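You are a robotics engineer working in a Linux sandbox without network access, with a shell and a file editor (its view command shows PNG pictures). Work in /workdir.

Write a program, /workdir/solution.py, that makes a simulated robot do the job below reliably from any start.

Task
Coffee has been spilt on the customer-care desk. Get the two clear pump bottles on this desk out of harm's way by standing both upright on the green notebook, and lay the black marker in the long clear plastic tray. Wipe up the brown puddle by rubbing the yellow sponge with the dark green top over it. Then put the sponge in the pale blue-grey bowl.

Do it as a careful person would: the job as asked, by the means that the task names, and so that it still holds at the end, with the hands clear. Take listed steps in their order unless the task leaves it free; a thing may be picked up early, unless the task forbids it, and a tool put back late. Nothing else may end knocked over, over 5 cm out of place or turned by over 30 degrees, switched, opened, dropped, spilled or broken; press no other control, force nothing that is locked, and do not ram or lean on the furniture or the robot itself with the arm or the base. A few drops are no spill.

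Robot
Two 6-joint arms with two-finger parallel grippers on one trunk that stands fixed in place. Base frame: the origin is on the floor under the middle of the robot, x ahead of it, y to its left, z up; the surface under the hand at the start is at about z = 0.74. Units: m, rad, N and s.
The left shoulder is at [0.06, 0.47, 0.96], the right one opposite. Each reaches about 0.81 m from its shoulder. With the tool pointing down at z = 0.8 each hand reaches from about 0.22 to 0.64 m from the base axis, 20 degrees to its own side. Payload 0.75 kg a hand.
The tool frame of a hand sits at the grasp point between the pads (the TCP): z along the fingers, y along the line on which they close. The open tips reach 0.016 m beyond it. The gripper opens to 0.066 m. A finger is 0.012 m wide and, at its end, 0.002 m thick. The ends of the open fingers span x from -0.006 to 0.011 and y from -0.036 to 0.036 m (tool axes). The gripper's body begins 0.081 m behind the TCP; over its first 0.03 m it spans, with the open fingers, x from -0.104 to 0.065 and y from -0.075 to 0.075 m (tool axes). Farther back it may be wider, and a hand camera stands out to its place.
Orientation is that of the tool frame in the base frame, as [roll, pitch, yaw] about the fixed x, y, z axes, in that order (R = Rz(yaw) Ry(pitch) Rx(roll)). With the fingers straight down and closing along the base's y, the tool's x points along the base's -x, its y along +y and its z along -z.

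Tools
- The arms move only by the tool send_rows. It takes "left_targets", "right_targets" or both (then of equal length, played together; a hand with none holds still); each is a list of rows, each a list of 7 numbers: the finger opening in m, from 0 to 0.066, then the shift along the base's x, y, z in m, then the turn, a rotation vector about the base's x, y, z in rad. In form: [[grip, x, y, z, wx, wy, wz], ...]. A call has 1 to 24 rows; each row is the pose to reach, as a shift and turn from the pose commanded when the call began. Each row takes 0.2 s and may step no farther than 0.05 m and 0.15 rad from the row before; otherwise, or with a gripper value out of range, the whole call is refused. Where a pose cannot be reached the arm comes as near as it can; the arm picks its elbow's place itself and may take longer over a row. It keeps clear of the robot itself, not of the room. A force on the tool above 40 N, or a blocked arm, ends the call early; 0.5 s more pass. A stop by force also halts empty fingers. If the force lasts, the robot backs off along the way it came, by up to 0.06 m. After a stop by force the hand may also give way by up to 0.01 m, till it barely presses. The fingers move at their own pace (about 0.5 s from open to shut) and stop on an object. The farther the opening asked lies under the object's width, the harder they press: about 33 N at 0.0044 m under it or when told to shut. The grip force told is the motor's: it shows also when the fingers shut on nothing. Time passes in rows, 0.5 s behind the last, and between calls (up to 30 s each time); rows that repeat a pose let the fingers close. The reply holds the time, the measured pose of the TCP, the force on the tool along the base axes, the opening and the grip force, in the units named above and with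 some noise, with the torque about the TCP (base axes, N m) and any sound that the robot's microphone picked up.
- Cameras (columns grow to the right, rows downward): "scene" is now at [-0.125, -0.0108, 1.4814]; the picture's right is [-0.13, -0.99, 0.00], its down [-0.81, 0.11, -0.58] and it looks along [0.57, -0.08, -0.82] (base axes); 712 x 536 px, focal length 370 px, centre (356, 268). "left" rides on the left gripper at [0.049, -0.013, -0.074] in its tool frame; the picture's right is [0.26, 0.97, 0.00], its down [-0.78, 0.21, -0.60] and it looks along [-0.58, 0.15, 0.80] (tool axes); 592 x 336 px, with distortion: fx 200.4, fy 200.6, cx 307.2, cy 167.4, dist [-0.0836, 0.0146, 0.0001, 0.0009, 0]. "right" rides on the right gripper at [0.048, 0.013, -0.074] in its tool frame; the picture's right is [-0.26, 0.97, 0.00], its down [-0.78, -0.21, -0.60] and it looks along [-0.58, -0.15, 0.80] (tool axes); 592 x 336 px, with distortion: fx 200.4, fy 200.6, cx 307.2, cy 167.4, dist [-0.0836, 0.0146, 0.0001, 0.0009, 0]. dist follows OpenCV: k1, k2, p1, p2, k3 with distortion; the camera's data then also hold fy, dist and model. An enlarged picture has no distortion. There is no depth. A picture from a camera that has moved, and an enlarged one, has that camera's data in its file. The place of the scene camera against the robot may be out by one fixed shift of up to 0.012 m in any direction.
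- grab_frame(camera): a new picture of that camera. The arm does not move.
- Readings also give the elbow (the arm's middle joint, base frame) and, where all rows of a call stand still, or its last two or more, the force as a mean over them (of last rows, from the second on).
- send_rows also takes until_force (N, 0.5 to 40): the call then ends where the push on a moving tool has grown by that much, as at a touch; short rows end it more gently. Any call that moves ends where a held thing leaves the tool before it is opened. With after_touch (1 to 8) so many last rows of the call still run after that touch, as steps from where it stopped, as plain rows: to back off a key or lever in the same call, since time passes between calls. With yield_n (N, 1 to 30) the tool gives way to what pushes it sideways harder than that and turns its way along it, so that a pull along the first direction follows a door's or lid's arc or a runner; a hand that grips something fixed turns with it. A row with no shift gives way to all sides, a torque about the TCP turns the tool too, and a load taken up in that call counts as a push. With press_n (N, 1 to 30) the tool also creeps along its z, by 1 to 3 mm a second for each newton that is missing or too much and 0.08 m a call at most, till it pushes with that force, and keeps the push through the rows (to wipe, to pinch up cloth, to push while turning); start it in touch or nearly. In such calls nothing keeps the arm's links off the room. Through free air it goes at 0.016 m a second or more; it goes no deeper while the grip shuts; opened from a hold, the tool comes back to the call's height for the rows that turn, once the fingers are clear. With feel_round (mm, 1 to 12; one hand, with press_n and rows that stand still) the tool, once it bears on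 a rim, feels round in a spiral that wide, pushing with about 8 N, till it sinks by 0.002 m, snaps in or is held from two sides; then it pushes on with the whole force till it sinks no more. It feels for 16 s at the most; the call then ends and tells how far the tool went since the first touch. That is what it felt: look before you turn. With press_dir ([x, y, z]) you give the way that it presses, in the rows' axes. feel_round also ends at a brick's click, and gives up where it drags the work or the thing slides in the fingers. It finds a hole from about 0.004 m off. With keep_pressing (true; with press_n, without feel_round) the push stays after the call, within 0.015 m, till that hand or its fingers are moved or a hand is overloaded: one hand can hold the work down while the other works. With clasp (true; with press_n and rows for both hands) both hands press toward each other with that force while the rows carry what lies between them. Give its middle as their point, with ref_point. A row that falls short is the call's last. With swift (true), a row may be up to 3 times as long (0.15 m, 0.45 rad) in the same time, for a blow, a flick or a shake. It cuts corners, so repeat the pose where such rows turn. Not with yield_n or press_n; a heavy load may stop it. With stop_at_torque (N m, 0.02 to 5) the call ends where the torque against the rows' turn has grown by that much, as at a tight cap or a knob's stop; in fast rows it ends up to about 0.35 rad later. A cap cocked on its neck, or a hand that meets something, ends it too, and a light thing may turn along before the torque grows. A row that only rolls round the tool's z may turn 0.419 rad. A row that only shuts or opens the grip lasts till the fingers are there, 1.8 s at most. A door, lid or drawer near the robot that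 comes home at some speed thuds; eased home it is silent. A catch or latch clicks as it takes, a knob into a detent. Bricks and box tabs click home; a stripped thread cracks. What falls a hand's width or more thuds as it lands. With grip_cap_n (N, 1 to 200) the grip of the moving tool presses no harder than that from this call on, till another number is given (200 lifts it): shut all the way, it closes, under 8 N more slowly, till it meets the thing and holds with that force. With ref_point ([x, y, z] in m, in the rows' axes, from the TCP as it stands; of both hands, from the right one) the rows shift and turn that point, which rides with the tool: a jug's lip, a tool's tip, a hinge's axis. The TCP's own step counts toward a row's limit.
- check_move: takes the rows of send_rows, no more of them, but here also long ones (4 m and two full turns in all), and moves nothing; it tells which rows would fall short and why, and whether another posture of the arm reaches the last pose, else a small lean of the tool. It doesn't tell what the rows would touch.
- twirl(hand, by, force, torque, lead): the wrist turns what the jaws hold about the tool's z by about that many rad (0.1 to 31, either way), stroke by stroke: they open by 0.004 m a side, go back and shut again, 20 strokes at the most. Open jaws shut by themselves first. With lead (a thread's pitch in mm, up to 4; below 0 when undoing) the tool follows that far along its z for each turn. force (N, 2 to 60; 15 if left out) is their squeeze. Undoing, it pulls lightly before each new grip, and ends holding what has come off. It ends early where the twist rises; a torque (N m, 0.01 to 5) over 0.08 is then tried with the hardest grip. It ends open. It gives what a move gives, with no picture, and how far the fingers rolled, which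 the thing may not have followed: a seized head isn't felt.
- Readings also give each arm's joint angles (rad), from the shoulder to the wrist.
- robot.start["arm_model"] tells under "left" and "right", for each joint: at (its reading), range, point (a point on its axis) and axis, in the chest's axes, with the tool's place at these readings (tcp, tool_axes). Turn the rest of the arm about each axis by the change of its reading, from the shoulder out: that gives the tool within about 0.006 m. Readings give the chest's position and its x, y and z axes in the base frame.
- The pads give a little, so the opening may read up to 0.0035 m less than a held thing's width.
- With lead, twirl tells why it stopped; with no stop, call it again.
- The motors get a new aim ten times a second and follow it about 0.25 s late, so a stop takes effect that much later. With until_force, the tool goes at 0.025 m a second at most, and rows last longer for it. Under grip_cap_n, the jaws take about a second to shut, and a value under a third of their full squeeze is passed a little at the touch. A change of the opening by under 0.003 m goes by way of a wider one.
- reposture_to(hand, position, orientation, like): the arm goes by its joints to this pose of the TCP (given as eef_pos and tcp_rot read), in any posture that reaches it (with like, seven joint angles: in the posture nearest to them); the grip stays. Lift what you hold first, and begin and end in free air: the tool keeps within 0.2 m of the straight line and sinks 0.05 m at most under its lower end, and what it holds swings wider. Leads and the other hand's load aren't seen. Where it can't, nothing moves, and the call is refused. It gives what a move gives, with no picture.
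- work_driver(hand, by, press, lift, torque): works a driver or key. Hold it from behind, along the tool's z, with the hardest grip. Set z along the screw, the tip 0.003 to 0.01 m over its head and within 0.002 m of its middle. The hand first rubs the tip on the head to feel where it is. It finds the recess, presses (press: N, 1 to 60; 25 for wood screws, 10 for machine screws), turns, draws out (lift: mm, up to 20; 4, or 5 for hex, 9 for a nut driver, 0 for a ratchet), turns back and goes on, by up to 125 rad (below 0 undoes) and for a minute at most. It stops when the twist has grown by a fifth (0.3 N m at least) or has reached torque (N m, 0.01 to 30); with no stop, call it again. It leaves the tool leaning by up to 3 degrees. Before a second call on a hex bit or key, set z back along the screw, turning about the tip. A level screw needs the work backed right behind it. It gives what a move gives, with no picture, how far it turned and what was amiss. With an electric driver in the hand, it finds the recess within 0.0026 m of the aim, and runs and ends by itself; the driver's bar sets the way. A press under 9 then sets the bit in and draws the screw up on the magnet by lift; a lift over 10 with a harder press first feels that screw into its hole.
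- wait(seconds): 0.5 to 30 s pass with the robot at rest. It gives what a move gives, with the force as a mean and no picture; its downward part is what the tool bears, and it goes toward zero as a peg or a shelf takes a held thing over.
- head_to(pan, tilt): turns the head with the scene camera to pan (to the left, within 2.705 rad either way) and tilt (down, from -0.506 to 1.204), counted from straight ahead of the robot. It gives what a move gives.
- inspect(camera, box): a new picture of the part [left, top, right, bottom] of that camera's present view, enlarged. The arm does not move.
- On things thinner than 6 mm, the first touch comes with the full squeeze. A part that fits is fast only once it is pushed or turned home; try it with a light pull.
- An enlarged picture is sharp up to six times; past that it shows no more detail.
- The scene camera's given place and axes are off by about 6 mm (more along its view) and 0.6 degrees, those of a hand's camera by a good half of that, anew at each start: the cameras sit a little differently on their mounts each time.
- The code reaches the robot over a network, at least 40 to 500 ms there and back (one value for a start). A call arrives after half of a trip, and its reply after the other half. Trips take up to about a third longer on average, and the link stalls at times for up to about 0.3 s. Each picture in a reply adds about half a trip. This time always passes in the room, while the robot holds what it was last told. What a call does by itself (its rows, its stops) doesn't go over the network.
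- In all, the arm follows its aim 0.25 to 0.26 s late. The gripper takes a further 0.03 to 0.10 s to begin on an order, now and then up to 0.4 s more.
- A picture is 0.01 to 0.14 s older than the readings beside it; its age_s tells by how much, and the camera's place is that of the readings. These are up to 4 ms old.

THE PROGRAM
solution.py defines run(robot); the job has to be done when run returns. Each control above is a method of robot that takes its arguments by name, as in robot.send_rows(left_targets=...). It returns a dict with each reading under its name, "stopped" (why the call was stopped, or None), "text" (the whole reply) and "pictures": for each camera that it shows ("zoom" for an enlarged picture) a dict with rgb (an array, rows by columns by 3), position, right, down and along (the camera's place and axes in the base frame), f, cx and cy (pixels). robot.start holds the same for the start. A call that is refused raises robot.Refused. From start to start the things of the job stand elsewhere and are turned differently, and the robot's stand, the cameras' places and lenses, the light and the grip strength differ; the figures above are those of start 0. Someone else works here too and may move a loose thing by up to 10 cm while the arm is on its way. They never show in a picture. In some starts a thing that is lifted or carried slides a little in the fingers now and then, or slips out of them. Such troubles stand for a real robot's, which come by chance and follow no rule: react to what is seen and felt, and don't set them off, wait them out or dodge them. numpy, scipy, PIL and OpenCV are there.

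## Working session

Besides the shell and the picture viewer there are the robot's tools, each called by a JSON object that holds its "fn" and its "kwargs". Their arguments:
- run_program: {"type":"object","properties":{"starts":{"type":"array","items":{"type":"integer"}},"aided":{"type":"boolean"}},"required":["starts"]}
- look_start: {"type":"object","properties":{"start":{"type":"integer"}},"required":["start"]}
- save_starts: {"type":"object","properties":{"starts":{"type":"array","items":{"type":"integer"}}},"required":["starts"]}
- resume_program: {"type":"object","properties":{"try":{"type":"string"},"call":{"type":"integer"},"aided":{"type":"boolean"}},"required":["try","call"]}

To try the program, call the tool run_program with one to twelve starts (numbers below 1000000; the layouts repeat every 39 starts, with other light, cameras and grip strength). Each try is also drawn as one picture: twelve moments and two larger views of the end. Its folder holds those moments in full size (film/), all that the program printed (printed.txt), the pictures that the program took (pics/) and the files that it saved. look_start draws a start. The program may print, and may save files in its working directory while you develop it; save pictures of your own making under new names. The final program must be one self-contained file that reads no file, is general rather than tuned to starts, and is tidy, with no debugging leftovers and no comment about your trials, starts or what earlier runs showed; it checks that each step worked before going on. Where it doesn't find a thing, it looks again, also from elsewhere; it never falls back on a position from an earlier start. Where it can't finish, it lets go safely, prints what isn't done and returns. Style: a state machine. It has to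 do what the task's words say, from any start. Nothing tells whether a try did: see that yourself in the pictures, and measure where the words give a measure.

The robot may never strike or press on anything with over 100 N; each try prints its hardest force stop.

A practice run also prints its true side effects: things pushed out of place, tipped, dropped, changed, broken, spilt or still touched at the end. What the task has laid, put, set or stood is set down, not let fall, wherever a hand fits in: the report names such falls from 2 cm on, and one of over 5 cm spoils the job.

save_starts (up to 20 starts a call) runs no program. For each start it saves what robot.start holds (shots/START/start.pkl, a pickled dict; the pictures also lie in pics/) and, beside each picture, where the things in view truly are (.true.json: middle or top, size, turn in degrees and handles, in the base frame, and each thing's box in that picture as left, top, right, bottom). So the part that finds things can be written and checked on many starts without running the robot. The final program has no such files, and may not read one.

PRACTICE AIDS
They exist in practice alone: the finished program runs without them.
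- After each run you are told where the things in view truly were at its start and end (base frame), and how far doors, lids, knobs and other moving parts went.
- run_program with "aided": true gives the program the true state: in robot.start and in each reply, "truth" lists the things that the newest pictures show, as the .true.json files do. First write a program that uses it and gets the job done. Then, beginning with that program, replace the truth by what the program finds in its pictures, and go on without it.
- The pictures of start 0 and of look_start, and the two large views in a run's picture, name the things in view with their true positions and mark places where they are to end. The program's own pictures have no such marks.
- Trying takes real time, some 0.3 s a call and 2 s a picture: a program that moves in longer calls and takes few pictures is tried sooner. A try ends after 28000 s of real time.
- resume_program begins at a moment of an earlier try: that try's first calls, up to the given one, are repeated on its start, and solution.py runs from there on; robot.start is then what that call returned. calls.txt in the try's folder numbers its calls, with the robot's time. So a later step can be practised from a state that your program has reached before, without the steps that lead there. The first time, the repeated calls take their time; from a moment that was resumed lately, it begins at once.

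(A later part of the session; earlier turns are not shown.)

```bash
cd /workdir/runs; tail -qn1 013_*/out.txt; grep -h MOVED 013_*/out.txt | cut -c1-120; sed -n '/STATE fetch_sponge/,$p' 013_start2/out.txt | grep -v " find " | head -70 | cut -c1-150
```

```text
171 WALL 02:52:15 cpu 40 begin/grab 2:4s begin/repo 2:3s begin/send 2:16s survey/insp 10:16s fetch_bottle/send 12:70s fetch_bottle/grab 8:14s carry_bottle/send 20:97s carry_bottle/grab 20:32s carry_bottle/insp 6:12s stand_bottle/send 14:47s survey/send 4:26s fetch_marker/send 10:36s fetch_marker/grab 3:5s lay_marker/send 14:54s lay_marker/insp 2:3s fetch_sponge/send 8:39s fetch_sponge/grab 4:5s wipe/send 11:109s stow_sponge/insp 3:8s stow_sponge/send 11:111s decide/insp 1:4s
256 WALL 02:55:39 cpu 79 begin/grab 2:3s begin/repo 2:4s begin/send 2:12s survey/head 12:64s survey/grab 20:30s survey/insp 34:55s fetch_bottle/send 13:70s fetch_bottle/grab 9:15s carry_bottle/send 21:101s carry_bottle/grab 21:36s carry_bottle/insp 6:13s stand_bottle/send 17:58s survey/send 25:163s fetch_marker/send 11:42s fetch_marker/grab 3:4s lay_marker/send 14:50s fetch_sponge/send 18:88s fetch_sponge/grab 8:13s recover/send 15:65s
128 WALL 02:46:13 cpu 42 begin/send 3:17s survey/head 12:37s survey/grab 20:26s survey/insp 26:29s fetch_bottle/send 7:48s fetch_bottle/grab 5:8s carry_bottle/send 7:32s carry_bottle/grab 7:10s carry_bottle/insp 3:5s stand_bottle/send 7:22s survey/send 17:94s recover/send 9:21s
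181 WALL 02:54:10 cpu 40 begin/grab 2:3s begin/repo 2:3s begin/send 3:16s survey/insp 10:17s fetch_bottle/send 13:72s fetch_bottle/grab 9:16s carry_bottle/send 23:111s carry_bottle/grab 23:40s carry_bottle/insp 6:13s stand_bottle/send 17:60s survey/send 4:25s fetch_marker/send 13:42s fetch_marker/grab 3:5s lay_marker/send 13:50s lay_marker/insp 2:3s fetch_sponge/send 6:35s fetch_sponge/grab 3:5s wipe/send 11:162s stow_sponge/insp 3:8s stow_sponge/send 11:135s stow_sponge/grab 1:4s decide/insp 1:7s
13 MOVED pencil [0.68, 0.458, 0.743] [0.716, 0.454, 0.743] 90
13 MOVED pencil [0.716, 0.454, 0.743] [0.751, 0.45, 0.743] 90
14 MOVED pencil [0.751, 0.45, 0.743] [0.68, 0.458, 0.743] 90
14 MOVED pencil [0.68, 0.458, 0.743] [0.716, 0.454, 0.743] 90
15 MOVED pencil [0.716, 0.454, 0.743] [0.68, 0.458, 0.743] 90
15 MOVED pencil [0.68, 0.458, 0.743] [0.716, 0.454, 0.743] 90
16 MOVED pencil [0.716, 0.454, 0.743] [0.68, 0.458, 0.743] 90
16 MOVED pencil [0.68, 0.458, 0.743] [0.716, 0.454, 0.743] 90
26 MOVED pencil [0.716, 0.454, 0.743] [0.68, 0.458, 0.743] 90
28 MOVED pencil [0.68, 0.458, 0.743] [0.716, 0.454, 0.743] 90
28 MOVED pencil [0.716, 0.454, 0.743] [0.751, 0.45, 0.743] 90
29 MOVED pencil [0.751, 0.45, 0.743] [0.68, 0.458, 0.743] 90
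29 MOVED pencil [0.68, 0.458, 0.743] [0.716, 0.454, 0.743] 90
29 MOVED pencil [0.716, 0.454, 0.743] [0.751, 0.45, 0.743] 90
30 MOVED pencil [0.751, 0.45, 0.743] [0.68, 0.458, 0.743] 90
30 MOVED pencil [0.68, 0.458, 0.743] [0.716, 0.454, 0.743] 90
30 MOVED pencil [0.716, 0.454, 0.743] [0.751, 0.45, 0.743] 90
31 MOVED pencil [0.751, 0.45, 0.743] [0.68, 0.458, 0.743] 90
31 MOVED pencil [0.68, 0.458, 0.743] [0.716, 0.454, 0.743] 90
31 MOVED pencil [0.716, 0.454, 0.743] [0.751, 0.45, 0.743] 90
32 MOVED pencil [0.751, 0.45, 0.743] [0.68, 0.458, 0.743] 90
32 MOVED pencil [0.68, 0.458, 0.743] [0.716, 0.454, 0.743] 90
32 MOVED pencil [0.716, 0.454, 0.743] [0.751, 0.45, 0.743] 90
33 MOVED pencil [0.751, 0.45, 0.743] [0.68, 0.458, 0.743] 90
33 MOVED pencil [0.68, 0.458, 0.743] [0.716, 0.454, 0.743] 90
33 MOVED pencil [0.716, 0.454, 0.743] [0.751, 0.45, 0.743] 90
34 MOVED pencil [0.751, 0.45, 0.743] [0.68, 0.458, 0.743] 90
34 MOVED pencil [0.68, 0.458, 0.743] [0.716, 0.454, 0.743] 90
35 MOVED pencil [0.716, 0.454, 0.743] [0.68, 0.458, 0.743] 90
35 MOVED pencil [0.68, 0.458, 0.743] [0.716, 0.454, 0.743] 90
36 MOVED pencil [0.716, 0.454, 0.743] [0.68, 0.458, 0.743] 90
36 MOVED pencil [0.68, 0.458, 0.743] [0.716, 0.454, 0.743] 90
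37 MOVED pencil [0.716, 0.454, 0.743] [0.68, 0.458, 0.743] 90
37 MOVED pencil [0.68, 0.458, 0.743] [0.716, 0.454, 0.743] 90
38 MOVED pencil [0.716, 0.454, 0.743] [0.68, 0.458, 0.743] 90
38 MOVED pencil [0.68, 0.458, 0.743] [0.716, 0.454, 0.743] 90
39 MOVED front sanitizer bottle [0.367, 0.295, 0.864] [0.366, 0.296, 0.852] 1
39 MOVED pencil [0.716, 0.454, 0.743] [0.68, 0.458, 0.743] 90
39 MOVED pencil [0.68, 0.458, 0.743] [0.716, 0.454, 0.743] 90
40 MOVED pencil [0.716, 0.454, 0.743] [0.68, 0.458, 0.743] 90
40 MOVED pencil [0.68, 0.458, 0.743] [0.716, 0.454, 0.743] 90
41 MOVED pencil [0.716, 0.454, 0.743] [0.68, 0.458, 0.743] 90
41 MOVED pencil [0.68, 0.458, 0.743] [0.716, 0.454, 0.743] 90
42 MOVED pencil [0.716, 0.454, 0.743] [0.68, 0.458, 0.743] 90
42 MOVED pencil [0.68, 0.458, 0.743] [0.716, 0.454, 0.743] 90
43 MOVED pencil [0.716, 0.454, 0.743] [0.68, 0.458, 0.743] 90
43 MOVED pencil [0.68, 0.458, 0.743] [0.716, 0.454, 0.743] 90
44 MOVED pencil [0.716, 0.454, 0.743] [0.68, 0.458, 0.743] 90
44 MOVED pencil [0.68, 0.458, 0.743] [0.716, 0.454, 0.743] 90
88 MOVED back sanitizer bottle [0.281, 0.27, 0.86] [0.279, 0.272, 0.848] 0
111 MOVED marker [0.478, -0.183, 0.75] [0.48, -0.182, 0.769] 89
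111 MOVED marker cap [0.477, -0.23, 0.75] [0.478, -0.229, 0.769] 89
113 MOVED marker [0.48, -0.182, 0.769] [0.41, -0.286, 0.816] 94
113 MOVED marker cap [0.478, -0.23, 0.769] [0.363, -0.286, 0.813] 94
116 MOVED marker [0.409, -0.286, 0.816] [0.41, -0.285, 0.805] 93
116 MOVED marker cap [0.362, -0.286, 0.813] [0.363, -0.285, 0.802] 93
117 MOVED marker [0.41, -0.285, 0.805] [0.41, -0.285, 0.782] 93
117 MOVED marker cap [0.363, -0.285, 0.802] [0.362, -0.285, 0.78] 93
123 MOVED marker [0.409, -0.284, 0.766] [0.409, -0.285, 0.753] 89
123 MOVED marker cap [0.362, -0.284, 0.763] [0.362, -0.286, 0.754] 89
141 MOVED sponge [0.257, 0.059, 0.756] [0.259, 0.062, 0.783] None
142 MOVED sponge [0.259, 0.062, 0.783] [0.487, 0.019, 0.781] None
143 MOVED sponge [0.487, 0.019, 0.781] [0.488, 0.018, 0.759] None
149 MOVED sponge [0.49, 0.021, 0.756] [0.455, 0.023, 0.756] None
150 MOVED sponge [0.455, 0.023, 0.756] [0.411, 0.015, 0.756] None
151 MOVED sponge [0.411, 0.015, 0.756] [0.392, 0.022, 0.757] None
152 MOVED sponge [0.392, 0.022, 0.757] [0.393, 0.021, 0.78] None
154 MOVED sponge [0.393, 0.021, 0.78] [0.337, -0.11, 0.835] None
158 MOVED sponge [0.337, -0.11, 0.835] [0.335, -0.109, 0.772] None
13 MOVED pencil [0.68, 0.408, 0.743] [0.716, 0.404, 0.743] 90
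14 MOVED pencil [0.716, 0.404, 0.743] [0.68, 0.408, 0.743] 90
14 MOVED pencil [0.68, 0.408, 0.743] [0.716, 0.404, 0.743] 90
15 MOVED pencil [0.716, 0.404, 0.743] [0.68, 0.408, 0.743] 90
15 MOVED pencil [0.68, 0.408, 0.743] [0.716, 0.404, 0.743] 90
16 MOVED pencil [0.716, 0.404, 0.743] [0.68, 0.408, 0.743] 90
27 MOVED pencil [0.68, 0.408, 0.743] [0.716, 0.404, 0.743] 90
28 MOVED pencil [0.716, 0.404, 0.743] [0.68, 0.408, 0.743] 90
28 MOVED pencil [0.68, 0.408, 0.743] [0.716, 0.404, 0.743] 90
29 MOVED pencil [0.716, 0.404, 0.743] [0.68, 0.408, 0.743] 90
29 MOVED pencil [0.68, 0.408, 0.743] [0.716, 0.404, 0.743] 90
29 MOVED pencil [0.716, 0.404, 0.743] [0.751, 0.4, 0.743] 90
30 MOVED pencil [0.751, 0.4, 0.743] [0.68, 0.408, 0.743] 90
30 MOVED pencil [0.68, 0.408, 0.743] [0.716, 0.404, 0.743] 90
30 MOVED pencil [0.716, 0.404, 0.743] [0.751, 0.4, 0.743] 90
31 MOVED pencil [0.751, 0.4, 0.743] [0.68, 0.408, 0.743] 90
31 MOVED pencil [0.68, 0.408, 0.743] [0.716, 0.404, 0.743] 90
31 MOVED pencil [0.716, 0.404, 0.743] [0.751, 0.4, 0.743] 90
32 MOVED pencil [0.751, 0.4, 0.743] [0.68, 0.408, 0.743] 90
32 MOVED pencil [0.68, 0.408, 0.743] [0.716, 0.404, 0.743] 90
32 MOVED pencil [0.716, 0.404, 0.743] [0.751, 0.4, 0.743] 90
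33 MOVED pencil [0.751, 0.4, 0.743] [0.68, 0.408, 0.743] 90
33 MOVED pencil [0.68, 0.408, 0.743] [0.716, 0.404, 0.743] 90
33 MOVED pencil [0.716, 0.404, 0.743] [0.751, 0.4, 0.743] 90
34 MOVED pencil [0.751, 0.4, 0.743] [0.68, 0.408, 0.743] 90
34 MOVED pencil [0.68, 0.408, 0.743] [0.716, 0.404, 0.743] 90
34 MOVED pencil [0.716, 0.404, 0.743] [0.751, 0.4, 0.743] 90
35 MOVED pencil [0.751, 0.4, 0.743] [0.68, 0.408, 0.743] 90
35 MOVED pencil [0.68, 0.408, 0.743] [0.716, 0.404, 0.743] 90
35 MOVED pencil [0.716, 0.404, 0.743] [0.751, 0.4, 0.743] 90
36 MOVED pencil [0.751, 0.4, 0.743] [0.68, 0.408, 0.743] 90
36 MOVED pencil [0.68, 0.408, 0.743] [0.716, 0.404, 0.743] 90
36 MOVED pencil [0.716, 0.404, 0.743] [0.751, 0.4, 0.743] 90
37 MOVED pencil [0.751, 0.4, 0.743] [0.68, 0.408, 0.743] 90
37 MOVED pencil [0.68, 0.408, 0.743] [0.716, 0.404, 0.743] 90
37 MOVED pencil [0.716, 0.404, 0.743] [0.751, 0.4, 0.743] 90
38 MOVED pencil [0.751, 0.4, 0.743] [0.68, 0.408, 0.743] 90
38 MOVED pencil [0.68, 0.408, 0.743] [0.716, 0.404, 0.743] 90
38 MOVED pencil [0.716, 0.404, 0.743] [0.751, 0.4, 0.743] 90
39 MOVED pencil [0.751, 0.4, 0.743] [0.68, 0.408, 0.743] 90
39 MOVED pencil [0.68, 0.408, 0.743] [0.716, 0.404, 0.743] 90
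40 MOVED pencil [0.716, 0.404, 0.743] [0.68, 0.408, 0.743] 90
40 MOVED pencil [0.68, 0.408, 0.743] [0.716, 0.404, 0.743] 90
41 MOVED pencil [0.716, 0.404, 0.743] [0.68, 0.408, 0.743] 90
41 MOVED pencil [0.68, 0.408, 0.743] [0.716, 0.404, 0.743] 90
42 MOVED pencil [0.716, 0.404, 0.743] [0.68, 0.408, 0.743] 90
42 MOVED pencil [0.68, 0.408, 0.743] [0.716, 0.404, 0.743] 90
43 MOVED pencil [0.716, 0.404, 0.743] [0.68, 0.408, 0.743] 90
43 MOVED pencil [0.68, 0.408, 0.743] [0.716, 0.404, 0.743] 90
44 MOVED front sanitizer bottle [0.35, 0.291, 0.878] [0.349, 0.292, 0.867] 1
44 MOVED pencil [0.716, 0.404, 0.743] [0.68, 0.408, 0.743] 90
44 MOVED pencil [0.68, 0.408, 0.743] [0.716, 0.404, 0.743] 90
45 MOVED pencil [0.716, 0.404, 0.743] [0.68, 0.408, 0.743] 90
45 MOVED pencil [0.68, 0.408, 0.743] [0.716, 0.404, 0.743] 90
46 MOVED pencil [0.716, 0.404, 0.743] [0.68, 0.408, 0.743] 90
46 MOVED pencil [0.68, 0.408, 0.743] [0.716, 0.404, 0.743] 90
47 MOVED pencil [0.716, 0.404, 0.743] [0.68, 0.408, 0.743] 90
47 MOVED pencil [0.68, 0.408, 0.743] [0.716, 0.404, 0.743] 90
48 MOVED pencil [0.716, 0.404, 0.743] [0.68, 0.408, 0.743] 90
48 MOVED pencil [0.68, 0.408, 0.743] [0.716, 0.404, 0.743] 90
49 MOVED pencil [0.716, 0.404, 0.743] [0.68, 0.408, 0.743] 90
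49 MOVED pencil [0.68, 0.408, 0.743] [0.716, 0.404, 0.743] 90
50 MOVED pencil [0.716, 0.404, 0.743] [0.68, 0.408, 0.743] 90
50 MOVED pencil [0.68, 0.408, 0.743] [0.716, 0.404, 0.743] 90
51 MOVED pencil [0.716, 0.404, 0.743] [0.68, 0.408, 0.743] 90
51 MOVED pencil [0.68, 0.408, 0.743] [0.716, 0.404, 0.743] 90
52 MOVED pencil [0.716, 0.404, 0.743] [0.68, 0.408, 0.743] 90
52 MOVED pencil [0.68, 0.408, 0.743] [0.716, 0.404, 0.743] 90
85 MOVED pencil [0.716, 0.404, 0.743] [0.68, 0.408, 0.743] 90
87 MOVED pencil [0.68, 0.408, 0.743] [0.716, 0.404, 0.743] 90
88 MOVED pencil [0.716, 0.404, 0.743] [0.68, 0.408, 0.743] 90
88 MOVED pencil [0.68, 0.408, 0.743] [0.716, 0.404, 0.743] 90
89 MOVED pencil [0.716, 0.404, 0.743] [0.68, 0.408, 0.743] 90
89 MOVED pencil [0.68, 0.408, 0.743] [0.716, 0.404, 0.743] 90
90 MOVED pencil [0.716, 0.404, 0.743] [0.68, 0.408, 0.743] 90
90 MOVED pencil [0.68, 0.408, 0.743] [0.716, 0.404, 0.743] 90
91 MOVED pencil [0.716, 0.404, 0.743] [0.68, 0.408, 0.743] 90
91 MOVED pencil [0.68, 0.408, 0.743] [0.716, 0.404, 0.743] 90
92 MOVED pencil [0.716, 0.404, 0.743] [0.68, 0.408, 0.743] 90
92 MOVED pencil [0.68, 0.408, 0.743] [0.716, 0.404, 0.743] 90
93 MOVED pencil [0.716, 0.404, 0.743] [0.68, 0.408, 0.743] 90
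93 MOVED pencil [0.68, 0.408, 0.743] [0.716, 0.404, 0.743] 90
94 MOVED back sanitizer bottle [0.389, 0.195, 0.856] [0.389, 0.193, 0.844] 0
94 MOVED pencil [0.716, 0.404, 0.743] [0.68, 0.408, 0.743] 90
94 MOVED pencil [0.68, 0.408, 0.743] [0.716, 0.404, 0.743] 90
95 MOVED pencil [0.716, 0.404, 0.743] [0.68, 0.408, 0.743] 90
95 MOVED pencil [0.68, 0.408, 0.743] [0.716, 0.404, 0.743] 90
96 MOVED pencil [0.716, 0.404, 0.743] [0.68, 0.408, 0.743] 90
96 MOVED pencil [0.68, 0.408, 0.743] [0.716, 0.404, 0.743] 90
97 MOVED pencil [0.716, 0.404, 0.743] [0.68, 0.408, 0.743] 90
97 MOVED pencil [0.68, 0.408, 0.743] [0.716, 0.404, 0.743] 90
98 MOVED pencil [0.716, 0.404, 0.743] [0.68, 0.408, 0.743] 90
98 MOVED pencil [0.68, 0.408, 0.743] [0.716, 0.404, 0.743] 90
99 MOVED pencil [0.716, 0.404, 0.743] [0.68, 0.408, 0.743] 90
99 MOVED pencil [0.68, 0.408, 0.743] [0.716, 0.404, 0.743] 90
119 MOVED marker [0.48, -0.233, 0.75] [0.479, -0.233, 0.771] 89
119 MOVED marker cap [0.479, -0.28, 0.751] [0.478, -0.281, 0.771] 89
121 MOVED marker [0.479, -0.233, 0.771] [0.412, -0.328, 0.815] 88
121 MOVED marker cap [0.478, -0.281, 0.771] [0.365, -0.325, 0.816] 88
124 MOVED marker [0.412, -0.328, 0.815] [0.412, -0.329, 0.807] 88
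124 MOVED marker cap [0.365, -0.325, 0.816] [0.365, -0.326, 0.808] 88
125 MOVED marker [0.412, -0.329, 0.807] [0.412, -0.329, 0.783] 88
125 MOVED marker cap [0.365, -0.326, 0.808] [0.364, -0.327, 0.785] 88
131 MOVED marker [0.412, -0.33, 0.766] [0.411, -0.33, 0.753] 89
131 MOVED marker cap [0.364, -0.327, 0.767] [0.364, -0.328, 0.754] 89
150 MOVED sponge [0.31, 0.018, 0.764] [0.32, 0.022, 0.756] None
168 MOVED sponge [0.32, 0.022, 0.756] [0.321, 0.019, 0.773] None
191 MOVED front sanitizer bottle [0.351, 0.294, 0.848] [0.262, 0.378, 0.033] 87
191 MOVED back sanitizer bottle [0.39, 0.195, 0.844] [0.489, 0.106, 0.773] 96
191 MOVED sponge [0.323, 0.019, 0.773] [0.304, -0.054, 0.756] None
191 MOVED pencil [0.716, 0.404, 0.743] [0.68, 0.408, 0.743] 90
191 MOVED pencil [0.68, 0.408, 0.743] [0.716, 0.404, 0.743] 90
191 MOVED pencil [0.716, 0.404, 0.743] [0.751, 0.4, 0.743] 90
192 MOVED front sanitizer bottle [0.262, 0.378, 0.033] [0.301, 0.435, 0.031] 90
192 MOVED back sanitizer bottle [0.489, 0.106, 0.773] [0.497, 0.116, 0.772] 97
192 MOVED pencil [0.751, 0.4, 0.743] [0.68, 0.408, 0.743] 90
192 MOVED pencil [0.68, 0.408, 0.743] [0.716, 0.404, 0.743] 90
192 MOVED pencil [0.716, 0.404, 0.743] [0.751, 0.4, 0.743] 90
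193 MOVED front sanitizer bottle [0.301, 0.435, 0.031] [0.324, 0.471, 0.026] 90
193 MOVED pencil [0.751, 0.4, 0.743] [0.68, 0.408, 0.743] 90
193 MOVED pencil [0.68, 0.408, 0.743] [0.716, 0.404, 0.743] 90
193 MOVED pencil [0.716, 0.404, 0.743] [0.751, 0.4, 0.743] 90
194 MOVED pencil [0.751, 0.4, 0.743] [0.68, 0.408, 0.743] 90
194 MOVED pencil [0.68, 0.408, 0.743] [0.716, 0.404, 0.743] 90
194 MOVED pencil [0.716, 0.404, 0.743] [0.751, 0.4, 0.743] 90
195 MOVED pencil [0.751, 0.4, 0.743] [0.68, 0.408, 0.743] 90
195 MOVED pencil [0.68, 0.408, 0.743] [0.716, 0.404, 0.743] 90
195 MOVED pencil [0.716, 0.404, 0.743] [0.751, 0.4, 0.743] 90
3 MOVED pencil [0.227, 0.735, 0.743] [0.255, 0.757, 0.743] 90
3 MOVED pencil [0.255, 0.757, 0.743] [0.283, 0.779, 0.743] 90
4 MOVED pencil [0.283, 0.779, 0.743] [0.227, 0.735, 0.743] 90
4 MOVED pencil [0.227, 0.735, 0.743] [0.255, 0.757, 0.743] 90
4 MOVED pencil [0.255, 0.757, 0.743] [0.283, 0.779, 0.743] 90
5 MOVED pencil [0.283, 0.779, 0.743] [0.227, 0.735, 0.743] 90
5 MOVED pencil [0.227, 0.735, 0.743] [0.255, 0.757, 0.743] 90
5 MOVED pencil [0.255, 0.757, 0.743] [0.283, 0.779, 0.743] 90
6 MOVED pencil [0.283, 0.779, 0.743] [0.227, 0.735, 0.743] 90
6 MOVED pencil [0.227, 0.735, 0.743] [0.255, 0.757, 0.743] 90
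6 MOVED pencil [0.255, 0.757, 0.743] [0.283, 0.779, 0.743] 90
7 MOVED pencil [0.283, 0.779, 0.743] [0.227, 0.735, 0.743] 90
7 MOVED pencil [0.227, 0.735, 0.743] [0.255, 0.757, 0.743] 90
< truncated lines 216-318 >
...3] [0.227, 0.735, 0.743] 90
97 MOVED pencil [0.227, 0.735, 0.743] [0.255, 0.757, 0.743] 90
97 MOVED pencil [0.255, 0.757, 0.743] [0.283, 0.779, 0.743] 90
98 MOVED pencil [0.283, 0.779, 0.743] [0.227, 0.735, 0.743] 90
98 MOVED pencil [0.227, 0.735, 0.743] [0.255, 0.757, 0.743] 90
98 MOVED pencil [0.255, 0.757, 0.743] [0.283, 0.779, 0.743] 90
99 MOVED pencil [0.283, 0.779, 0.743] [0.227, 0.735, 0.743] 90
99 MOVED pencil [0.227, 0.735, 0.743] [0.255, 0.757, 0.743] 90
99 MOVED pencil [0.255, 0.757, 0.743] [0.283, 0.779, 0.743] 90
112 MOVED pencil [0.283, 0.779, 0.743] [0.227, 0.735, 0.743] 90
112 MOVED pencil [0.227, 0.735, 0.743] [0.255, 0.757, 0.743] 90
112 MOVED pencil [0.255, 0.757, 0.743] [0.283, 0.779, 0.743] 90
113 MOVED pencil [0.283, 0.779, 0.743] [0.227, 0.735, 0.743] 90
113 MOVED pencil [0.227, 0.735, 0.743] [0.255, 0.757, 0.743] 90
113 MOVED pencil [0.255, 0.757, 0.743] [0.283, 0.779, 0.743] 90
114 MOVED pencil [0.283, 0.779, 0.743] [0.227, 0.735, 0.743] 90
114 MOVED pencil [0.227, 0.735, 0.743] [0.255, 0.757, 0.743] 90
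114 MOVED pencil [0.255, 0.757, 0.743] [0.283, 0.779, 0.743] 90
115 MOVED pencil [0.283, 0.779, 0.743] [0.227, 0.735, 0.743] 90
115 MOVED pencil [0.227, 0.735, 0.743] [0.255, 0.757, 0.743] 90
115 MOVED pencil [0.255, 0.757, 0.743] [0.283, 0.779, 0.743] 90
116 MOVED pencil [0.283, 0.779, 0.743] [0.227, 0.735, 0.743] 90
116 MOVED pencil [0.227, 0.735, 0.743] [0.255, 0.757, 0.743] 90
116 MOVED pencil [0.255, 0.757, 0.743] [0.283, 0.779, 0.743] 90
117 MOVED pencil [0.283, 0.779, 0.743] [0.227, 0.735, 0.743] 90
117 MOVED pencil [0.227, 0.735, 0.743] [0.255, 0.757, 0.743] 90
117 MOVED pencil [0.255, 0.757, 0.743] [0.283, 0.779, 0.743] 90
118 MOVED pencil [0.283, 0.779, 0.743] [0.227, 0.735, 0.743] 90
118 MOVED pencil [0.227, 0.735, 0.743] [0.255, 0.757, 0.743] 90
118 MOVED pencil [0.255, 0.757, 0.743] [0.283, 0.779, 0.743] 90
119 MOVED pencil [0.283, 0.779, 0.743] [0.227, 0.735, 0.743] 90
119 MOVED pencil [0.227, 0.735, 0.743] [0.255, 0.757, 0.743] 90
119 MOVED pencil [0.255, 0.757, 0.743] [0.283, 0.779, 0.743] 90
120 MOVED pencil [0.283, 0.779, 0.743] [0.227, 0.735, 0.743] 90
120 MOVED pencil [0.227, 0.735, 0.743] [0.255, 0.757, 0.743] 90
120 MOVED pencil [0.255, 0.757, 0.743] [0.283, 0.779, 0.743] 90
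14 MOVED pencil [0.68, 0.308, 0.743] [0.715, 0.304, 0.743] 90
14 MOVED pencil [0.715, 0.304, 0.743] [0.751, 0.3, 0.743] 90
15 MOVED pencil [0.751, 0.3, 0.743] [0.68, 0.308, 0.743] 90
15 MOVED pencil [0.68, 0.308, 0.743] [0.715, 0.304, 0.743] 90
15 MOVED pencil [0.715, 0.304, 0.743] [0.751, 0.3, 0.743] 90
16 MOVED pencil [0.751, 0.3, 0.743] [0.68, 0.308, 0.743] 90
16 MOVED pencil [0.68, 0.308, 0.743] [0.715, 0.304, 0.743] 90
16 MOVED pencil [0.715, 0.304, 0.743] [0.751, 0.3, 0.743] 90
17 MOVED pencil [0.751, 0.3, 0.743] [0.68, 0.308, 0.743] 90
23 MOVED front sanitizer bottle [0.559, -0.025, 0.835] [0.543, -0.035, 0.835] 1
32 MOVED pencil [0.68, 0.308, 0.743] [0.715, 0.304, 0.743] 90
33 MOVED pencil [0.715, 0.304, 0.743] [0.68, 0.308, 0.743] 90
33 MOVED pencil [0.68, 0.308, 0.743] [0.715, 0.304, 0.743] 90
34 MOVED pencil [0.715, 0.304, 0.743] [0.68, 0.308, 0.743] 90
34 MOVED pencil [0.68, 0.308, 0.743] [0.715, 0.304, 0.743] 90
34 MOVED pencil [0.715, 0.304, 0.743] [0.751, 0.3, 0.743] 90
35 MOVED pencil [0.751, 0.3, 0.743] [0.68, 0.308, 0.743] 90
35 MOVED pencil [0.68, 0.308, 0.743] [0.715, 0.304, 0.743] 90
35 MOVED pencil [0.715, 0.304, 0.743] [0.751, 0.3, 0.743] 90
36 MOVED pencil [0.751, 0.3, 0.743] [0.68, 0.308, 0.743] 90
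36 MOVED pencil [0.68, 0.308, 0.743] [0.715, 0.304, 0.743] 90
36 MOVED pencil [0.715, 0.304, 0.743] [0.751, 0.3, 0.743] 90
37 MOVED pencil [0.751, 0.3, 0.743] [0.68, 0.308, 0.743] 90
37 MOVED pencil [0.68, 0.308, 0.743] [0.715, 0.304, 0.743] 90
37 MOVED pencil [0.715, 0.304, 0.743] [0.751, 0.3, 0.743] 90
38 MOVED pencil [0.751, 0.3, 0.743] [0.68, 0.308, 0.743] 90
38 MOVED pencil [0.68, 0.308, 0.743] [0.715, 0.304, 0.743] 90
38 MOVED pencil [0.715, 0.304, 0.743] [0.751, 0.3, 0.743] 90
39 MOVED pencil [0.751, 0.3, 0.743] [0.68, 0.308, 0.743] 90
39 MOVED pencil [0.68, 0.308, 0.743] [0.715, 0.304, 0.743] 90
39 MOVED pencil [0.715, 0.304, 0.743] [0.751, 0.3, 0.743] 90
40 MOVED pencil [0.751, 0.3, 0.743] [0.68, 0.308, 0.743] 90
40 MOVED pencil [0.68, 0.308, 0.743] [0.715, 0.304, 0.743] 90
41 MOVED pencil [0.715, 0.304, 0.743] [0.68, 0.308, 0.743] 90
41 MOVED pencil [0.68, 0.308, 0.743] [0.715, 0.304, 0.743] 90
42 MOVED pencil [0.715, 0.304, 0.743] [0.68, 0.308, 0.743] 90
42 MOVED pencil [0.68, 0.308, 0.743] [0.715, 0.304, 0.743] 90
43 MOVED pencil [0.715, 0.304, 0.743] [0.68, 0.308, 0.743] 90
43 MOVED pencil [0.68, 0.308, 0.743] [0.715, 0.304, 0.743] 90
44 MOVED pencil [0.715, 0.304, 0.743] [0.68, 0.308, 0.743] 90
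44 MOVED pencil [0.68, 0.308, 0.743] [0.715, 0.304, 0.743] 90
45 MOVED pencil [0.715, 0.304, 0.743] [0.68, 0.308, 0.743] 90
45 MOVED pencil [0.68, 0.308, 0.743] [0.715, 0.304, 0.743] 90
46 MOVED pencil [0.715, 0.304, 0.743] [0.68, 0.308, 0.743] 90
46 MOVED pencil [0.68, 0.308, 0.743] [0.715, 0.304, 0.743] 90
47 MOVED front sanitizer bottle [0.397, 0.186, 0.897] [0.396, 0.185, 0.869] 1
47 MOVED pencil [0.715, 0.304, 0.743] [0.68, 0.308, 0.743] 90
47 MOVED pencil [0.68, 0.308, 0.743] [0.715, 0.304, 0.743] 90
47 MOVED pencil [0.715, 0.304, 0.743] [0.751, 0.3, 0.743] 90
48 MOVED pencil [0.751, 0.3, 0.743] [0.68, 0.308, 0.743] 90
48 MOVED pencil [0.68, 0.308, 0.743] [0.715, 0.304, 0.743] 90
48 MOVED pencil [0.715, 0.304, 0.743] [0.751, 0.3, 0.743] 90
49 MOVED pencil [0.751, 0.3, 0.743] [0.68, 0.308, 0.743] 90
49 MOVED pencil [0.68, 0.308, 0.743] [0.715, 0.304, 0.743] 90
49 MOVED pencil [0.715, 0.304, 0.743] [0.751, 0.3, 0.743] 90
50 MOVED pencil [0.751, 0.3, 0.743] [0.68, 0.308, 0.743] 90
50 MOVED pencil [0.68, 0.308, 0.743] [0.715, 0.304, 0.743] 90
50 MOVED pencil [0.715, 0.304, 0.743] [0.751, 0.3, 0.743] 90
51 MOVED pencil [0.751, 0.3, 0.743] [0.68, 0.308, 0.743] 90
51 MOVED pencil [0.68, 0.308, 0.743] [0.715, 0.304, 0.743] 90
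51 MOVED pencil [0.715, 0.304, 0.743] [0.751, 0.3, 0.743] 90
52 MOVED pencil [0.751, 0.3, 0.743] [0.68, 0.308, 0.743] 90
52 MOVED pencil [0.68, 0.308, 0.743] [0.715, 0.304, 0.743] 90
52 MOVED pencil [0.715, 0.304, 0.743] [0.751, 0.3, 0.743] 90
53 MOVED pencil [0.751, 0.3, 0.743] [0.68, 0.308, 0.743] 90
53 MOVED pencil [0.68, 0.308, 0.743] [0.715, 0.304, 0.743] 90
53 MOVED pencil [0.715, 0.304, 0.743] [0.751, 0.3, 0.743] 90
54 MOVED pencil [0.751, 0.3, 0.743] [0.68, 0.308, 0.743] 90
54 MOVED pencil [0.68, 0.308, 0.743] [0.715, 0.304, 0.743] 90
54 MOVED pencil [0.715, 0.304, 0.743] [0.751, 0.3, 0.743] 90
55 MOVED pencil [0.751, 0.3, 0.743] [0.68, 0.308, 0.743] 90
55 MOVED pencil [0.68, 0.308, 0.743] [0.715, 0.304, 0.743] 90
55 MOVED pencil [0.715, 0.304, 0.743] [0.751, 0.3, 0.743] 90
56 MOVED pencil [0.751, 0.3, 0.743] [0.68, 0.308, 0.743] 90
84 MOVED pencil [0.68, 0.308, 0.743] [0.715, 0.304, 0.743] 90
85 MOVED pencil [0.715, 0.304, 0.743] [0.68, 0.308, 0.743] 90
85 MOVED pencil [0.68, 0.308, 0.743] [0.715, 0.304, 0.743] 90
86 MOVED pencil [0.715, 0.304, 0.743] [0.68, 0.308, 0.743] 90
86 MOVED pencil [0.68, 0.308, 0.743] [0.715, 0.304, 0.743] 90
86 MOVED pencil [0.715, 0.304, 0.743] [0.751, 0.3, 0.743] 90
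87 MOVED pencil [0.751, 0.3, 0.743] [0.68, 0.308, 0.743] 90
87 MOVED pencil [0.68, 0.308, 0.743] [0.715, 0.304, 0.743] 90
87 MOVED pencil [0.715, 0.304, 0.743] [0.751, 0.3, 0.743] 90
88 MOVED pencil [0.751, 0.3, 0.743] [0.68, 0.308, 0.743] 90
88 MOVED pencil [0.68, 0.308, 0.743] [0.715, 0.304, 0.743] 90
89 MOVED pencil [0.715, 0.304, 0.743] [0.68, 0.308, 0.743] 90
89 MOVED pencil [0.68, 0.308, 0.743] [0.715, 0.304, 0.743] 90
90 MOVED pencil [0.715, 0.304, 0.743] [0.68, 0.308, 0.743] 90
90 MOVED pencil [0.68, 0.308, 0.743] [0.715, 0.304, 0.743] 90
91 MOVED pencil [0.715, 0.304, 0.743] [0.68, 0.308, 0.743] 90
91 MOVED pencil [0.68, 0.308, 0.743] [0.715, 0.304, 0.743] 90
92 MOVED pencil [0.715, 0.304, 0.743] [0.68, 0.308, 0.743] 90
92 MOVED pencil [0.68, 0.308, 0.743] [0.715, 0.304, 0.743] 90
93 MOVED pencil [0.715, 0.304, 0.743] [0.68, 0.308, 0.743] 90
93 MOVED pencil [0.68, 0.308, 0.743] [0.715, 0.304, 0.743] 90
94 MOVED pencil [0.715, 0.304, 0.743] [0.68, 0.308, 0.743] 90
125 MOVED marker [0.483, -0.333, 0.75] [0.485, -0.332, 0.773] 89
125 MOVED marker cap [0.483, -0.38, 0.75] [0.484, -0.379, 0.774] 89
127 MOVED marker [0.484, -0.332, 0.773] [0.411, -0.43, 0.813] 87
127 MOVED marker cap [0.484, -0.379, 0.774] [0.363, -0.432, 0.816] 87
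129 MOVED marker [0.411, -0.429, 0.813] [0.413, -0.43, 0.805] 87
129 MOVED marker cap [0.363, -0.432, 0.816] [0.366, -0.432, 0.807] 87
130 MOVED marker [0.413, -0.43, 0.805] [0.412, -0.43, 0.783] 87
130 MOVED marker cap [0.366, -0.432, 0.807] [0.364, -0.432, 0.785] 87
136 MOVED marker [0.415, -0.428, 0.766] [0.415, -0.427, 0.753] 89
136 MOVED marker cap [0.368, -0.43, 0.768] [0.368, -0.43, 0.754] 89
151 MOVED sponge [0.303, -0.072, 0.756] [0.303, -0.072, 0.781] None
152 MOVED sponge [0.303, -0.072, 0.781] [0.385, -0.085, 0.779] None
153 MOVED sponge [0.385, -0.085, 0.779] [0.427, -0.091, 0.778] None
154 MOVED sponge [0.427, -0.091, 0.778] [0.427, -0.091, 0.762] None
159 MOVED sponge [0.429, -0.088, 0.757] [0.435, -0.121, 0.757] None
160 MOVED sponge [0.435, -0.121, 0.757] [0.442, -0.152, 0.757] None
161 MOVED sponge [0.442, -0.152, 0.757] [0.434, -0.161, 0.756] None
162 MOVED sponge [0.434, -0.161, 0.756] [0.436, -0.161, 0.778] None
164 MOVED sponge [0.436, -0.161, 0.778] [0.365, -0.239, 0.838] None
165 MOVED sponge [0.365, -0.239, 0.838] [0.346, -0.259, 0.832] None
169 MOVED sponge [0.346, -0.259, 0.833] [0.346, -0.258, 0.768] None
177 MOVED sponge [0.348, -0.257, 0.761] [0.355, -0.27, 0.763] None
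137 STATE fetch_sponge t=245 cpu 34
139   go r [0.3206 0.0094 0.86  ] p70 s62 n3 err [-1.   1.9  0.2] F [-5.8, -8.3, -2.0] gap 0.0655 0.1
140  see 140:right sponge 0.81 [0.3104 0.023  0.7721] h126 tilt0.8 [ 0.  7. 16.]
141   go r [0.3104 0.023  0.8171] p70 s63 n1 err [ 1.1  0.5 -0.5] F [5.3, 8.6, -1.5] gap 0.0655 0.2
142  see 142:right sponge 0.75 [0.3091 0.0228 0.772 ] h126 tilt0.4 [-1.  7. 16.]
143   go r [0.3091 0.0228 0.8   ] p70 s63 n1 err [-0.4  1.  -0.3] F [0.3, 2.6, -1.9] gap 0.0655 0.0
144  see 144:right sponge 0.79 [0.3084 0.023  0.772 ] h126 tilt0.5 [-2.  7. 16.]
144  shift [-0.0033  0.0049  0.    ] mounts {'left': (np.float64(0.64), array([ 0.0029, -0.0003, -0.0016])), 'right': (np.float64(0.65), array([-0.001
145   go r [0.3084 0.023  0.768 ] p70 s63 n1 err [-0.2  2.   3.7] F [5.1, 8.7, 1.1] gap 0.0658 0.6
146 TEXT stopped in row 2 (right hand): the held thing left the tool; the commanded pose is now the measured one
147 SETBACK Setback('stopped in row 2 (right hand): the held thing left the tool; the commanded pose is now the measured one')
147 STATE recover t=268 cpu 35
148   go r [0.3063 0.0257 0.7724] p69 s62 n1 err [1.9 1.4 4.7] F [1.5, 2.1, -3.9] gap 0.035 7.0
149  jaws 0.066 gap 0.0659 1.2
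150 MOVED sponge [0.31, 0.018, 0.764] [0.32, 0.022, 0.756] None
150   go r [0.3221 0.0071 0.8432] p69 s61 n1 err [ 3.5  2.8 10.6] F [4.2, 6.0, -1.8] gap 0.0658 0.1
150 STATE survey t=274 cpu 35
152   go r [ 0.33 -0.52  1.08] p90 s0 n3 err [ 1.3  4.3 12.8] F [-5.9, 0.3, -6.1] gap 0.0658 0.2
154 STATE decide t=282 cpu 38
154 STATE fetch_sponge t=282 cpu 38
156   go r [0.3226 0.02   0.86  ] p70 s56 n3 err [ 1.8  3.6 12.4] F [2.3, 3.4, 0.4] gap 0.0658 0.1
157  see 157:right sponge 0.67 [0.3211 0.0282 0.7733] h120 tilt0.6 [ 1.  6. 17.]
158   go r [0.3211 0.0282 0.8183] p70 s58 n1 err [ 2.2  2.2 10.8] F [3.1, 5.6, -1.1] gap 0.0658 0.2
159   go r [0.3211 0.0282 0.8183] p70 s58 n1 err [2.4 0.6 6.7] F [-4.5, -6.6, -1.5] gap 0.0658 0.0
160   go r [0.3211 0.0282 0.8183] p70 s58 n1 err [1.5 0.7 5.9] F [-6.4, -8.6, -2.7] gap 0.0658 0.1
161   go r [0.3211 0.0282 0.8183] p70 s58 n1 err [ 2.6 -0.1  1.3] F [-5.8, -6.8, -2.9] gap 0.0658 0.0
162  see 162:right sponge 0.75 [0.3188 0.0284 0.7724] h121 tilt0.4 [-1.  6. 16.]
163   go r [0.3188 0.0284 0.8004] p70 s58 n1 err [ 1.1 -0.1  0.7] F [-0.9, -1.5, -3.5] gap 0.0658 0.1
164  see 164:right sponge 0.82 [0.3178 0.0285 0.7725] h120 tilt0.9 [-2.  6. 16.]
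165   go r [0.3178 0.0285 0.8005] p70 s57 n1 err [0.9 1.8 4.9] F [2.6, 5.6, -0.2] gap 0.0658 0.1
166   go r [0.3178 0.0285 0.8005] p70 s57 n1 err [ 1.2 -0.7  0.2] F [-3.1, -5.1, -2.7] gap 0.0658 0.0
167  see 167:right sponge 0.83 [0.3182 0.0285 0.7723] h121 tilt0.6 [-2.  6. 16.]
167  shift [-0.003   0.0046  0.    ] mounts {'left': (np.float64(0.64), array([ 0.0029, -0.0003, -0.0016])), 'right': (np.float64(0.65), array([-0.001
168 MOVED sponge [0.32, 0.022, 0.756] [0.321, 0.019, 0.773] None
168   go r [0.3182 0.0285 0.7683] p70 s57 n1 err [ 0.6 -0.1  2.8] F [-7.0, -9.6, -0.6] gap 0.0658 0.0
169  jaws 0.038 gap 0.0378 0.1
169 SETBACK Setback('the fingers do not hold the sponge')
169 STATE recover t=313 cpu 38
170   go r [0.3193 0.0293 0.7722] p70 s57 n1 err [ 0.7 -0.1  1.3] F [-6.0, -7.3, -2.4] gap 0.0378 0.2
171  jaws 0.066 gap 0.0658 0.1
172   go r [0.3307 0.0083 0.8397] p70 s56 n1 err [4.2 1.1 3.3] F [1.9, 2.9, -2.0] gap 0.0658 0.1
172 STATE survey t=319 cpu 38
174   go r [ 0.33 -0.52  1.08] p90 s0 n3 err [4.9 2.9 3.6] F [5.7, -2.0, 2.8] gap 0.0658 0.0
185   go l [0.396 0.234 1.08 ] p50 s0 n3 err [-0.4  0.7  0.7] F [1.0, 1.2, -0.6] gap 0.066 0.0
187   go l [0.33 0.52 1.08] p90 s0 n3 err [ 0.9 -0.2 -0.6] F [-3.5, -2.7, -6.6] gap 0.066 0.1
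188   go r [ 0.396 -0.234  1.08 ] p50 s0 n3 err [2.7 3.9 4.4] F [0.5, 2.0, 0.2] gap 0.0658 0.1
190   go r [ 0.33 -0.52  1.08] p90 s0 n3 err [2.7 2.5 7.5] F [2.5, -1.1, 2.7] gap 0.0658 0.0
190 STATE decide t=355 cpu 46
190 STATE fetch_sponge t=355 cpu 46
191 MOVED front sanitizer bottle [0.351, 0.294, 0.848] [0.262, 0.378, 0.033] 87
191 MOVED back sanitizer bottle [0.39, 0.195, 0.844] [0.489, 0.106, 0.773] 96
191 MOVED sponge [0.323, 0.019, 0.773] [0.304, -0.054, 0.756] None
191 MOVED pencil [0.716, 0.404, 0.743] [0.68, 0.408, 0.743] 90
191 MOVED pencil [0.68, 0.408, 0.743] [0.716, 0.404, 0.743] 90
191 MOVED pencil [0.716, 0.404, 0.743] [0.751, 0.4, 0.743] 90
191 TEXT heard: thud, thud
191   go l [0.4174 0.1994 0.86  ] p60 s-14 n3 err [3.6 0.  4. ] F [6.0, -4.3, 0.3] gap 0.066 0.0
192 MOVED front sanitizer bottle [0.262, 0.378, 0.033] [0.301, 0.435, 0.031] 90
192 MOVED back sanitizer bottle [0.489, 0.106, 0.773] [0.497, 0.116, 0.772] 97
192 MOVED pencil [0.751, 0.4, 0.743] [0.68, 0.408, 0.743] 90
192 MOVED pencil [0.68, 0.408, 0.743] [0.716, 0.404, 0.743] 90
192 MOVED pencil [0.716, 0.404, 0.743] [0.751, 0.4, 0.743] 90
192  see 192:left sponge
192 SETBACK Setback('the hand does not see the sponge where it was')
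192 STATE recover t=361 cpu 47
193 MOVED front sanitizer bottle [0.301, 0.435, 0.031] [0.324, 0.471, 0.026] 90
193 MOVED pencil [0.751, 0.4, 0.743] [0.68, 0.408, 0.743] 90
193 MOVED pencil [0.68, 0.408, 0.743] [0.716, 0.404, 0.743] 90
193 MOVED pencil [0.716, 0.404, 0.743] [0.751, 0.4, 0.743] 90
193   go l [0.421  0.1994 0.864 ] p60 s-14 n1 err [-1.1  0.4 -0.5] F [-5.7, 2.7, -4.3] gap 0.066 0.1
```

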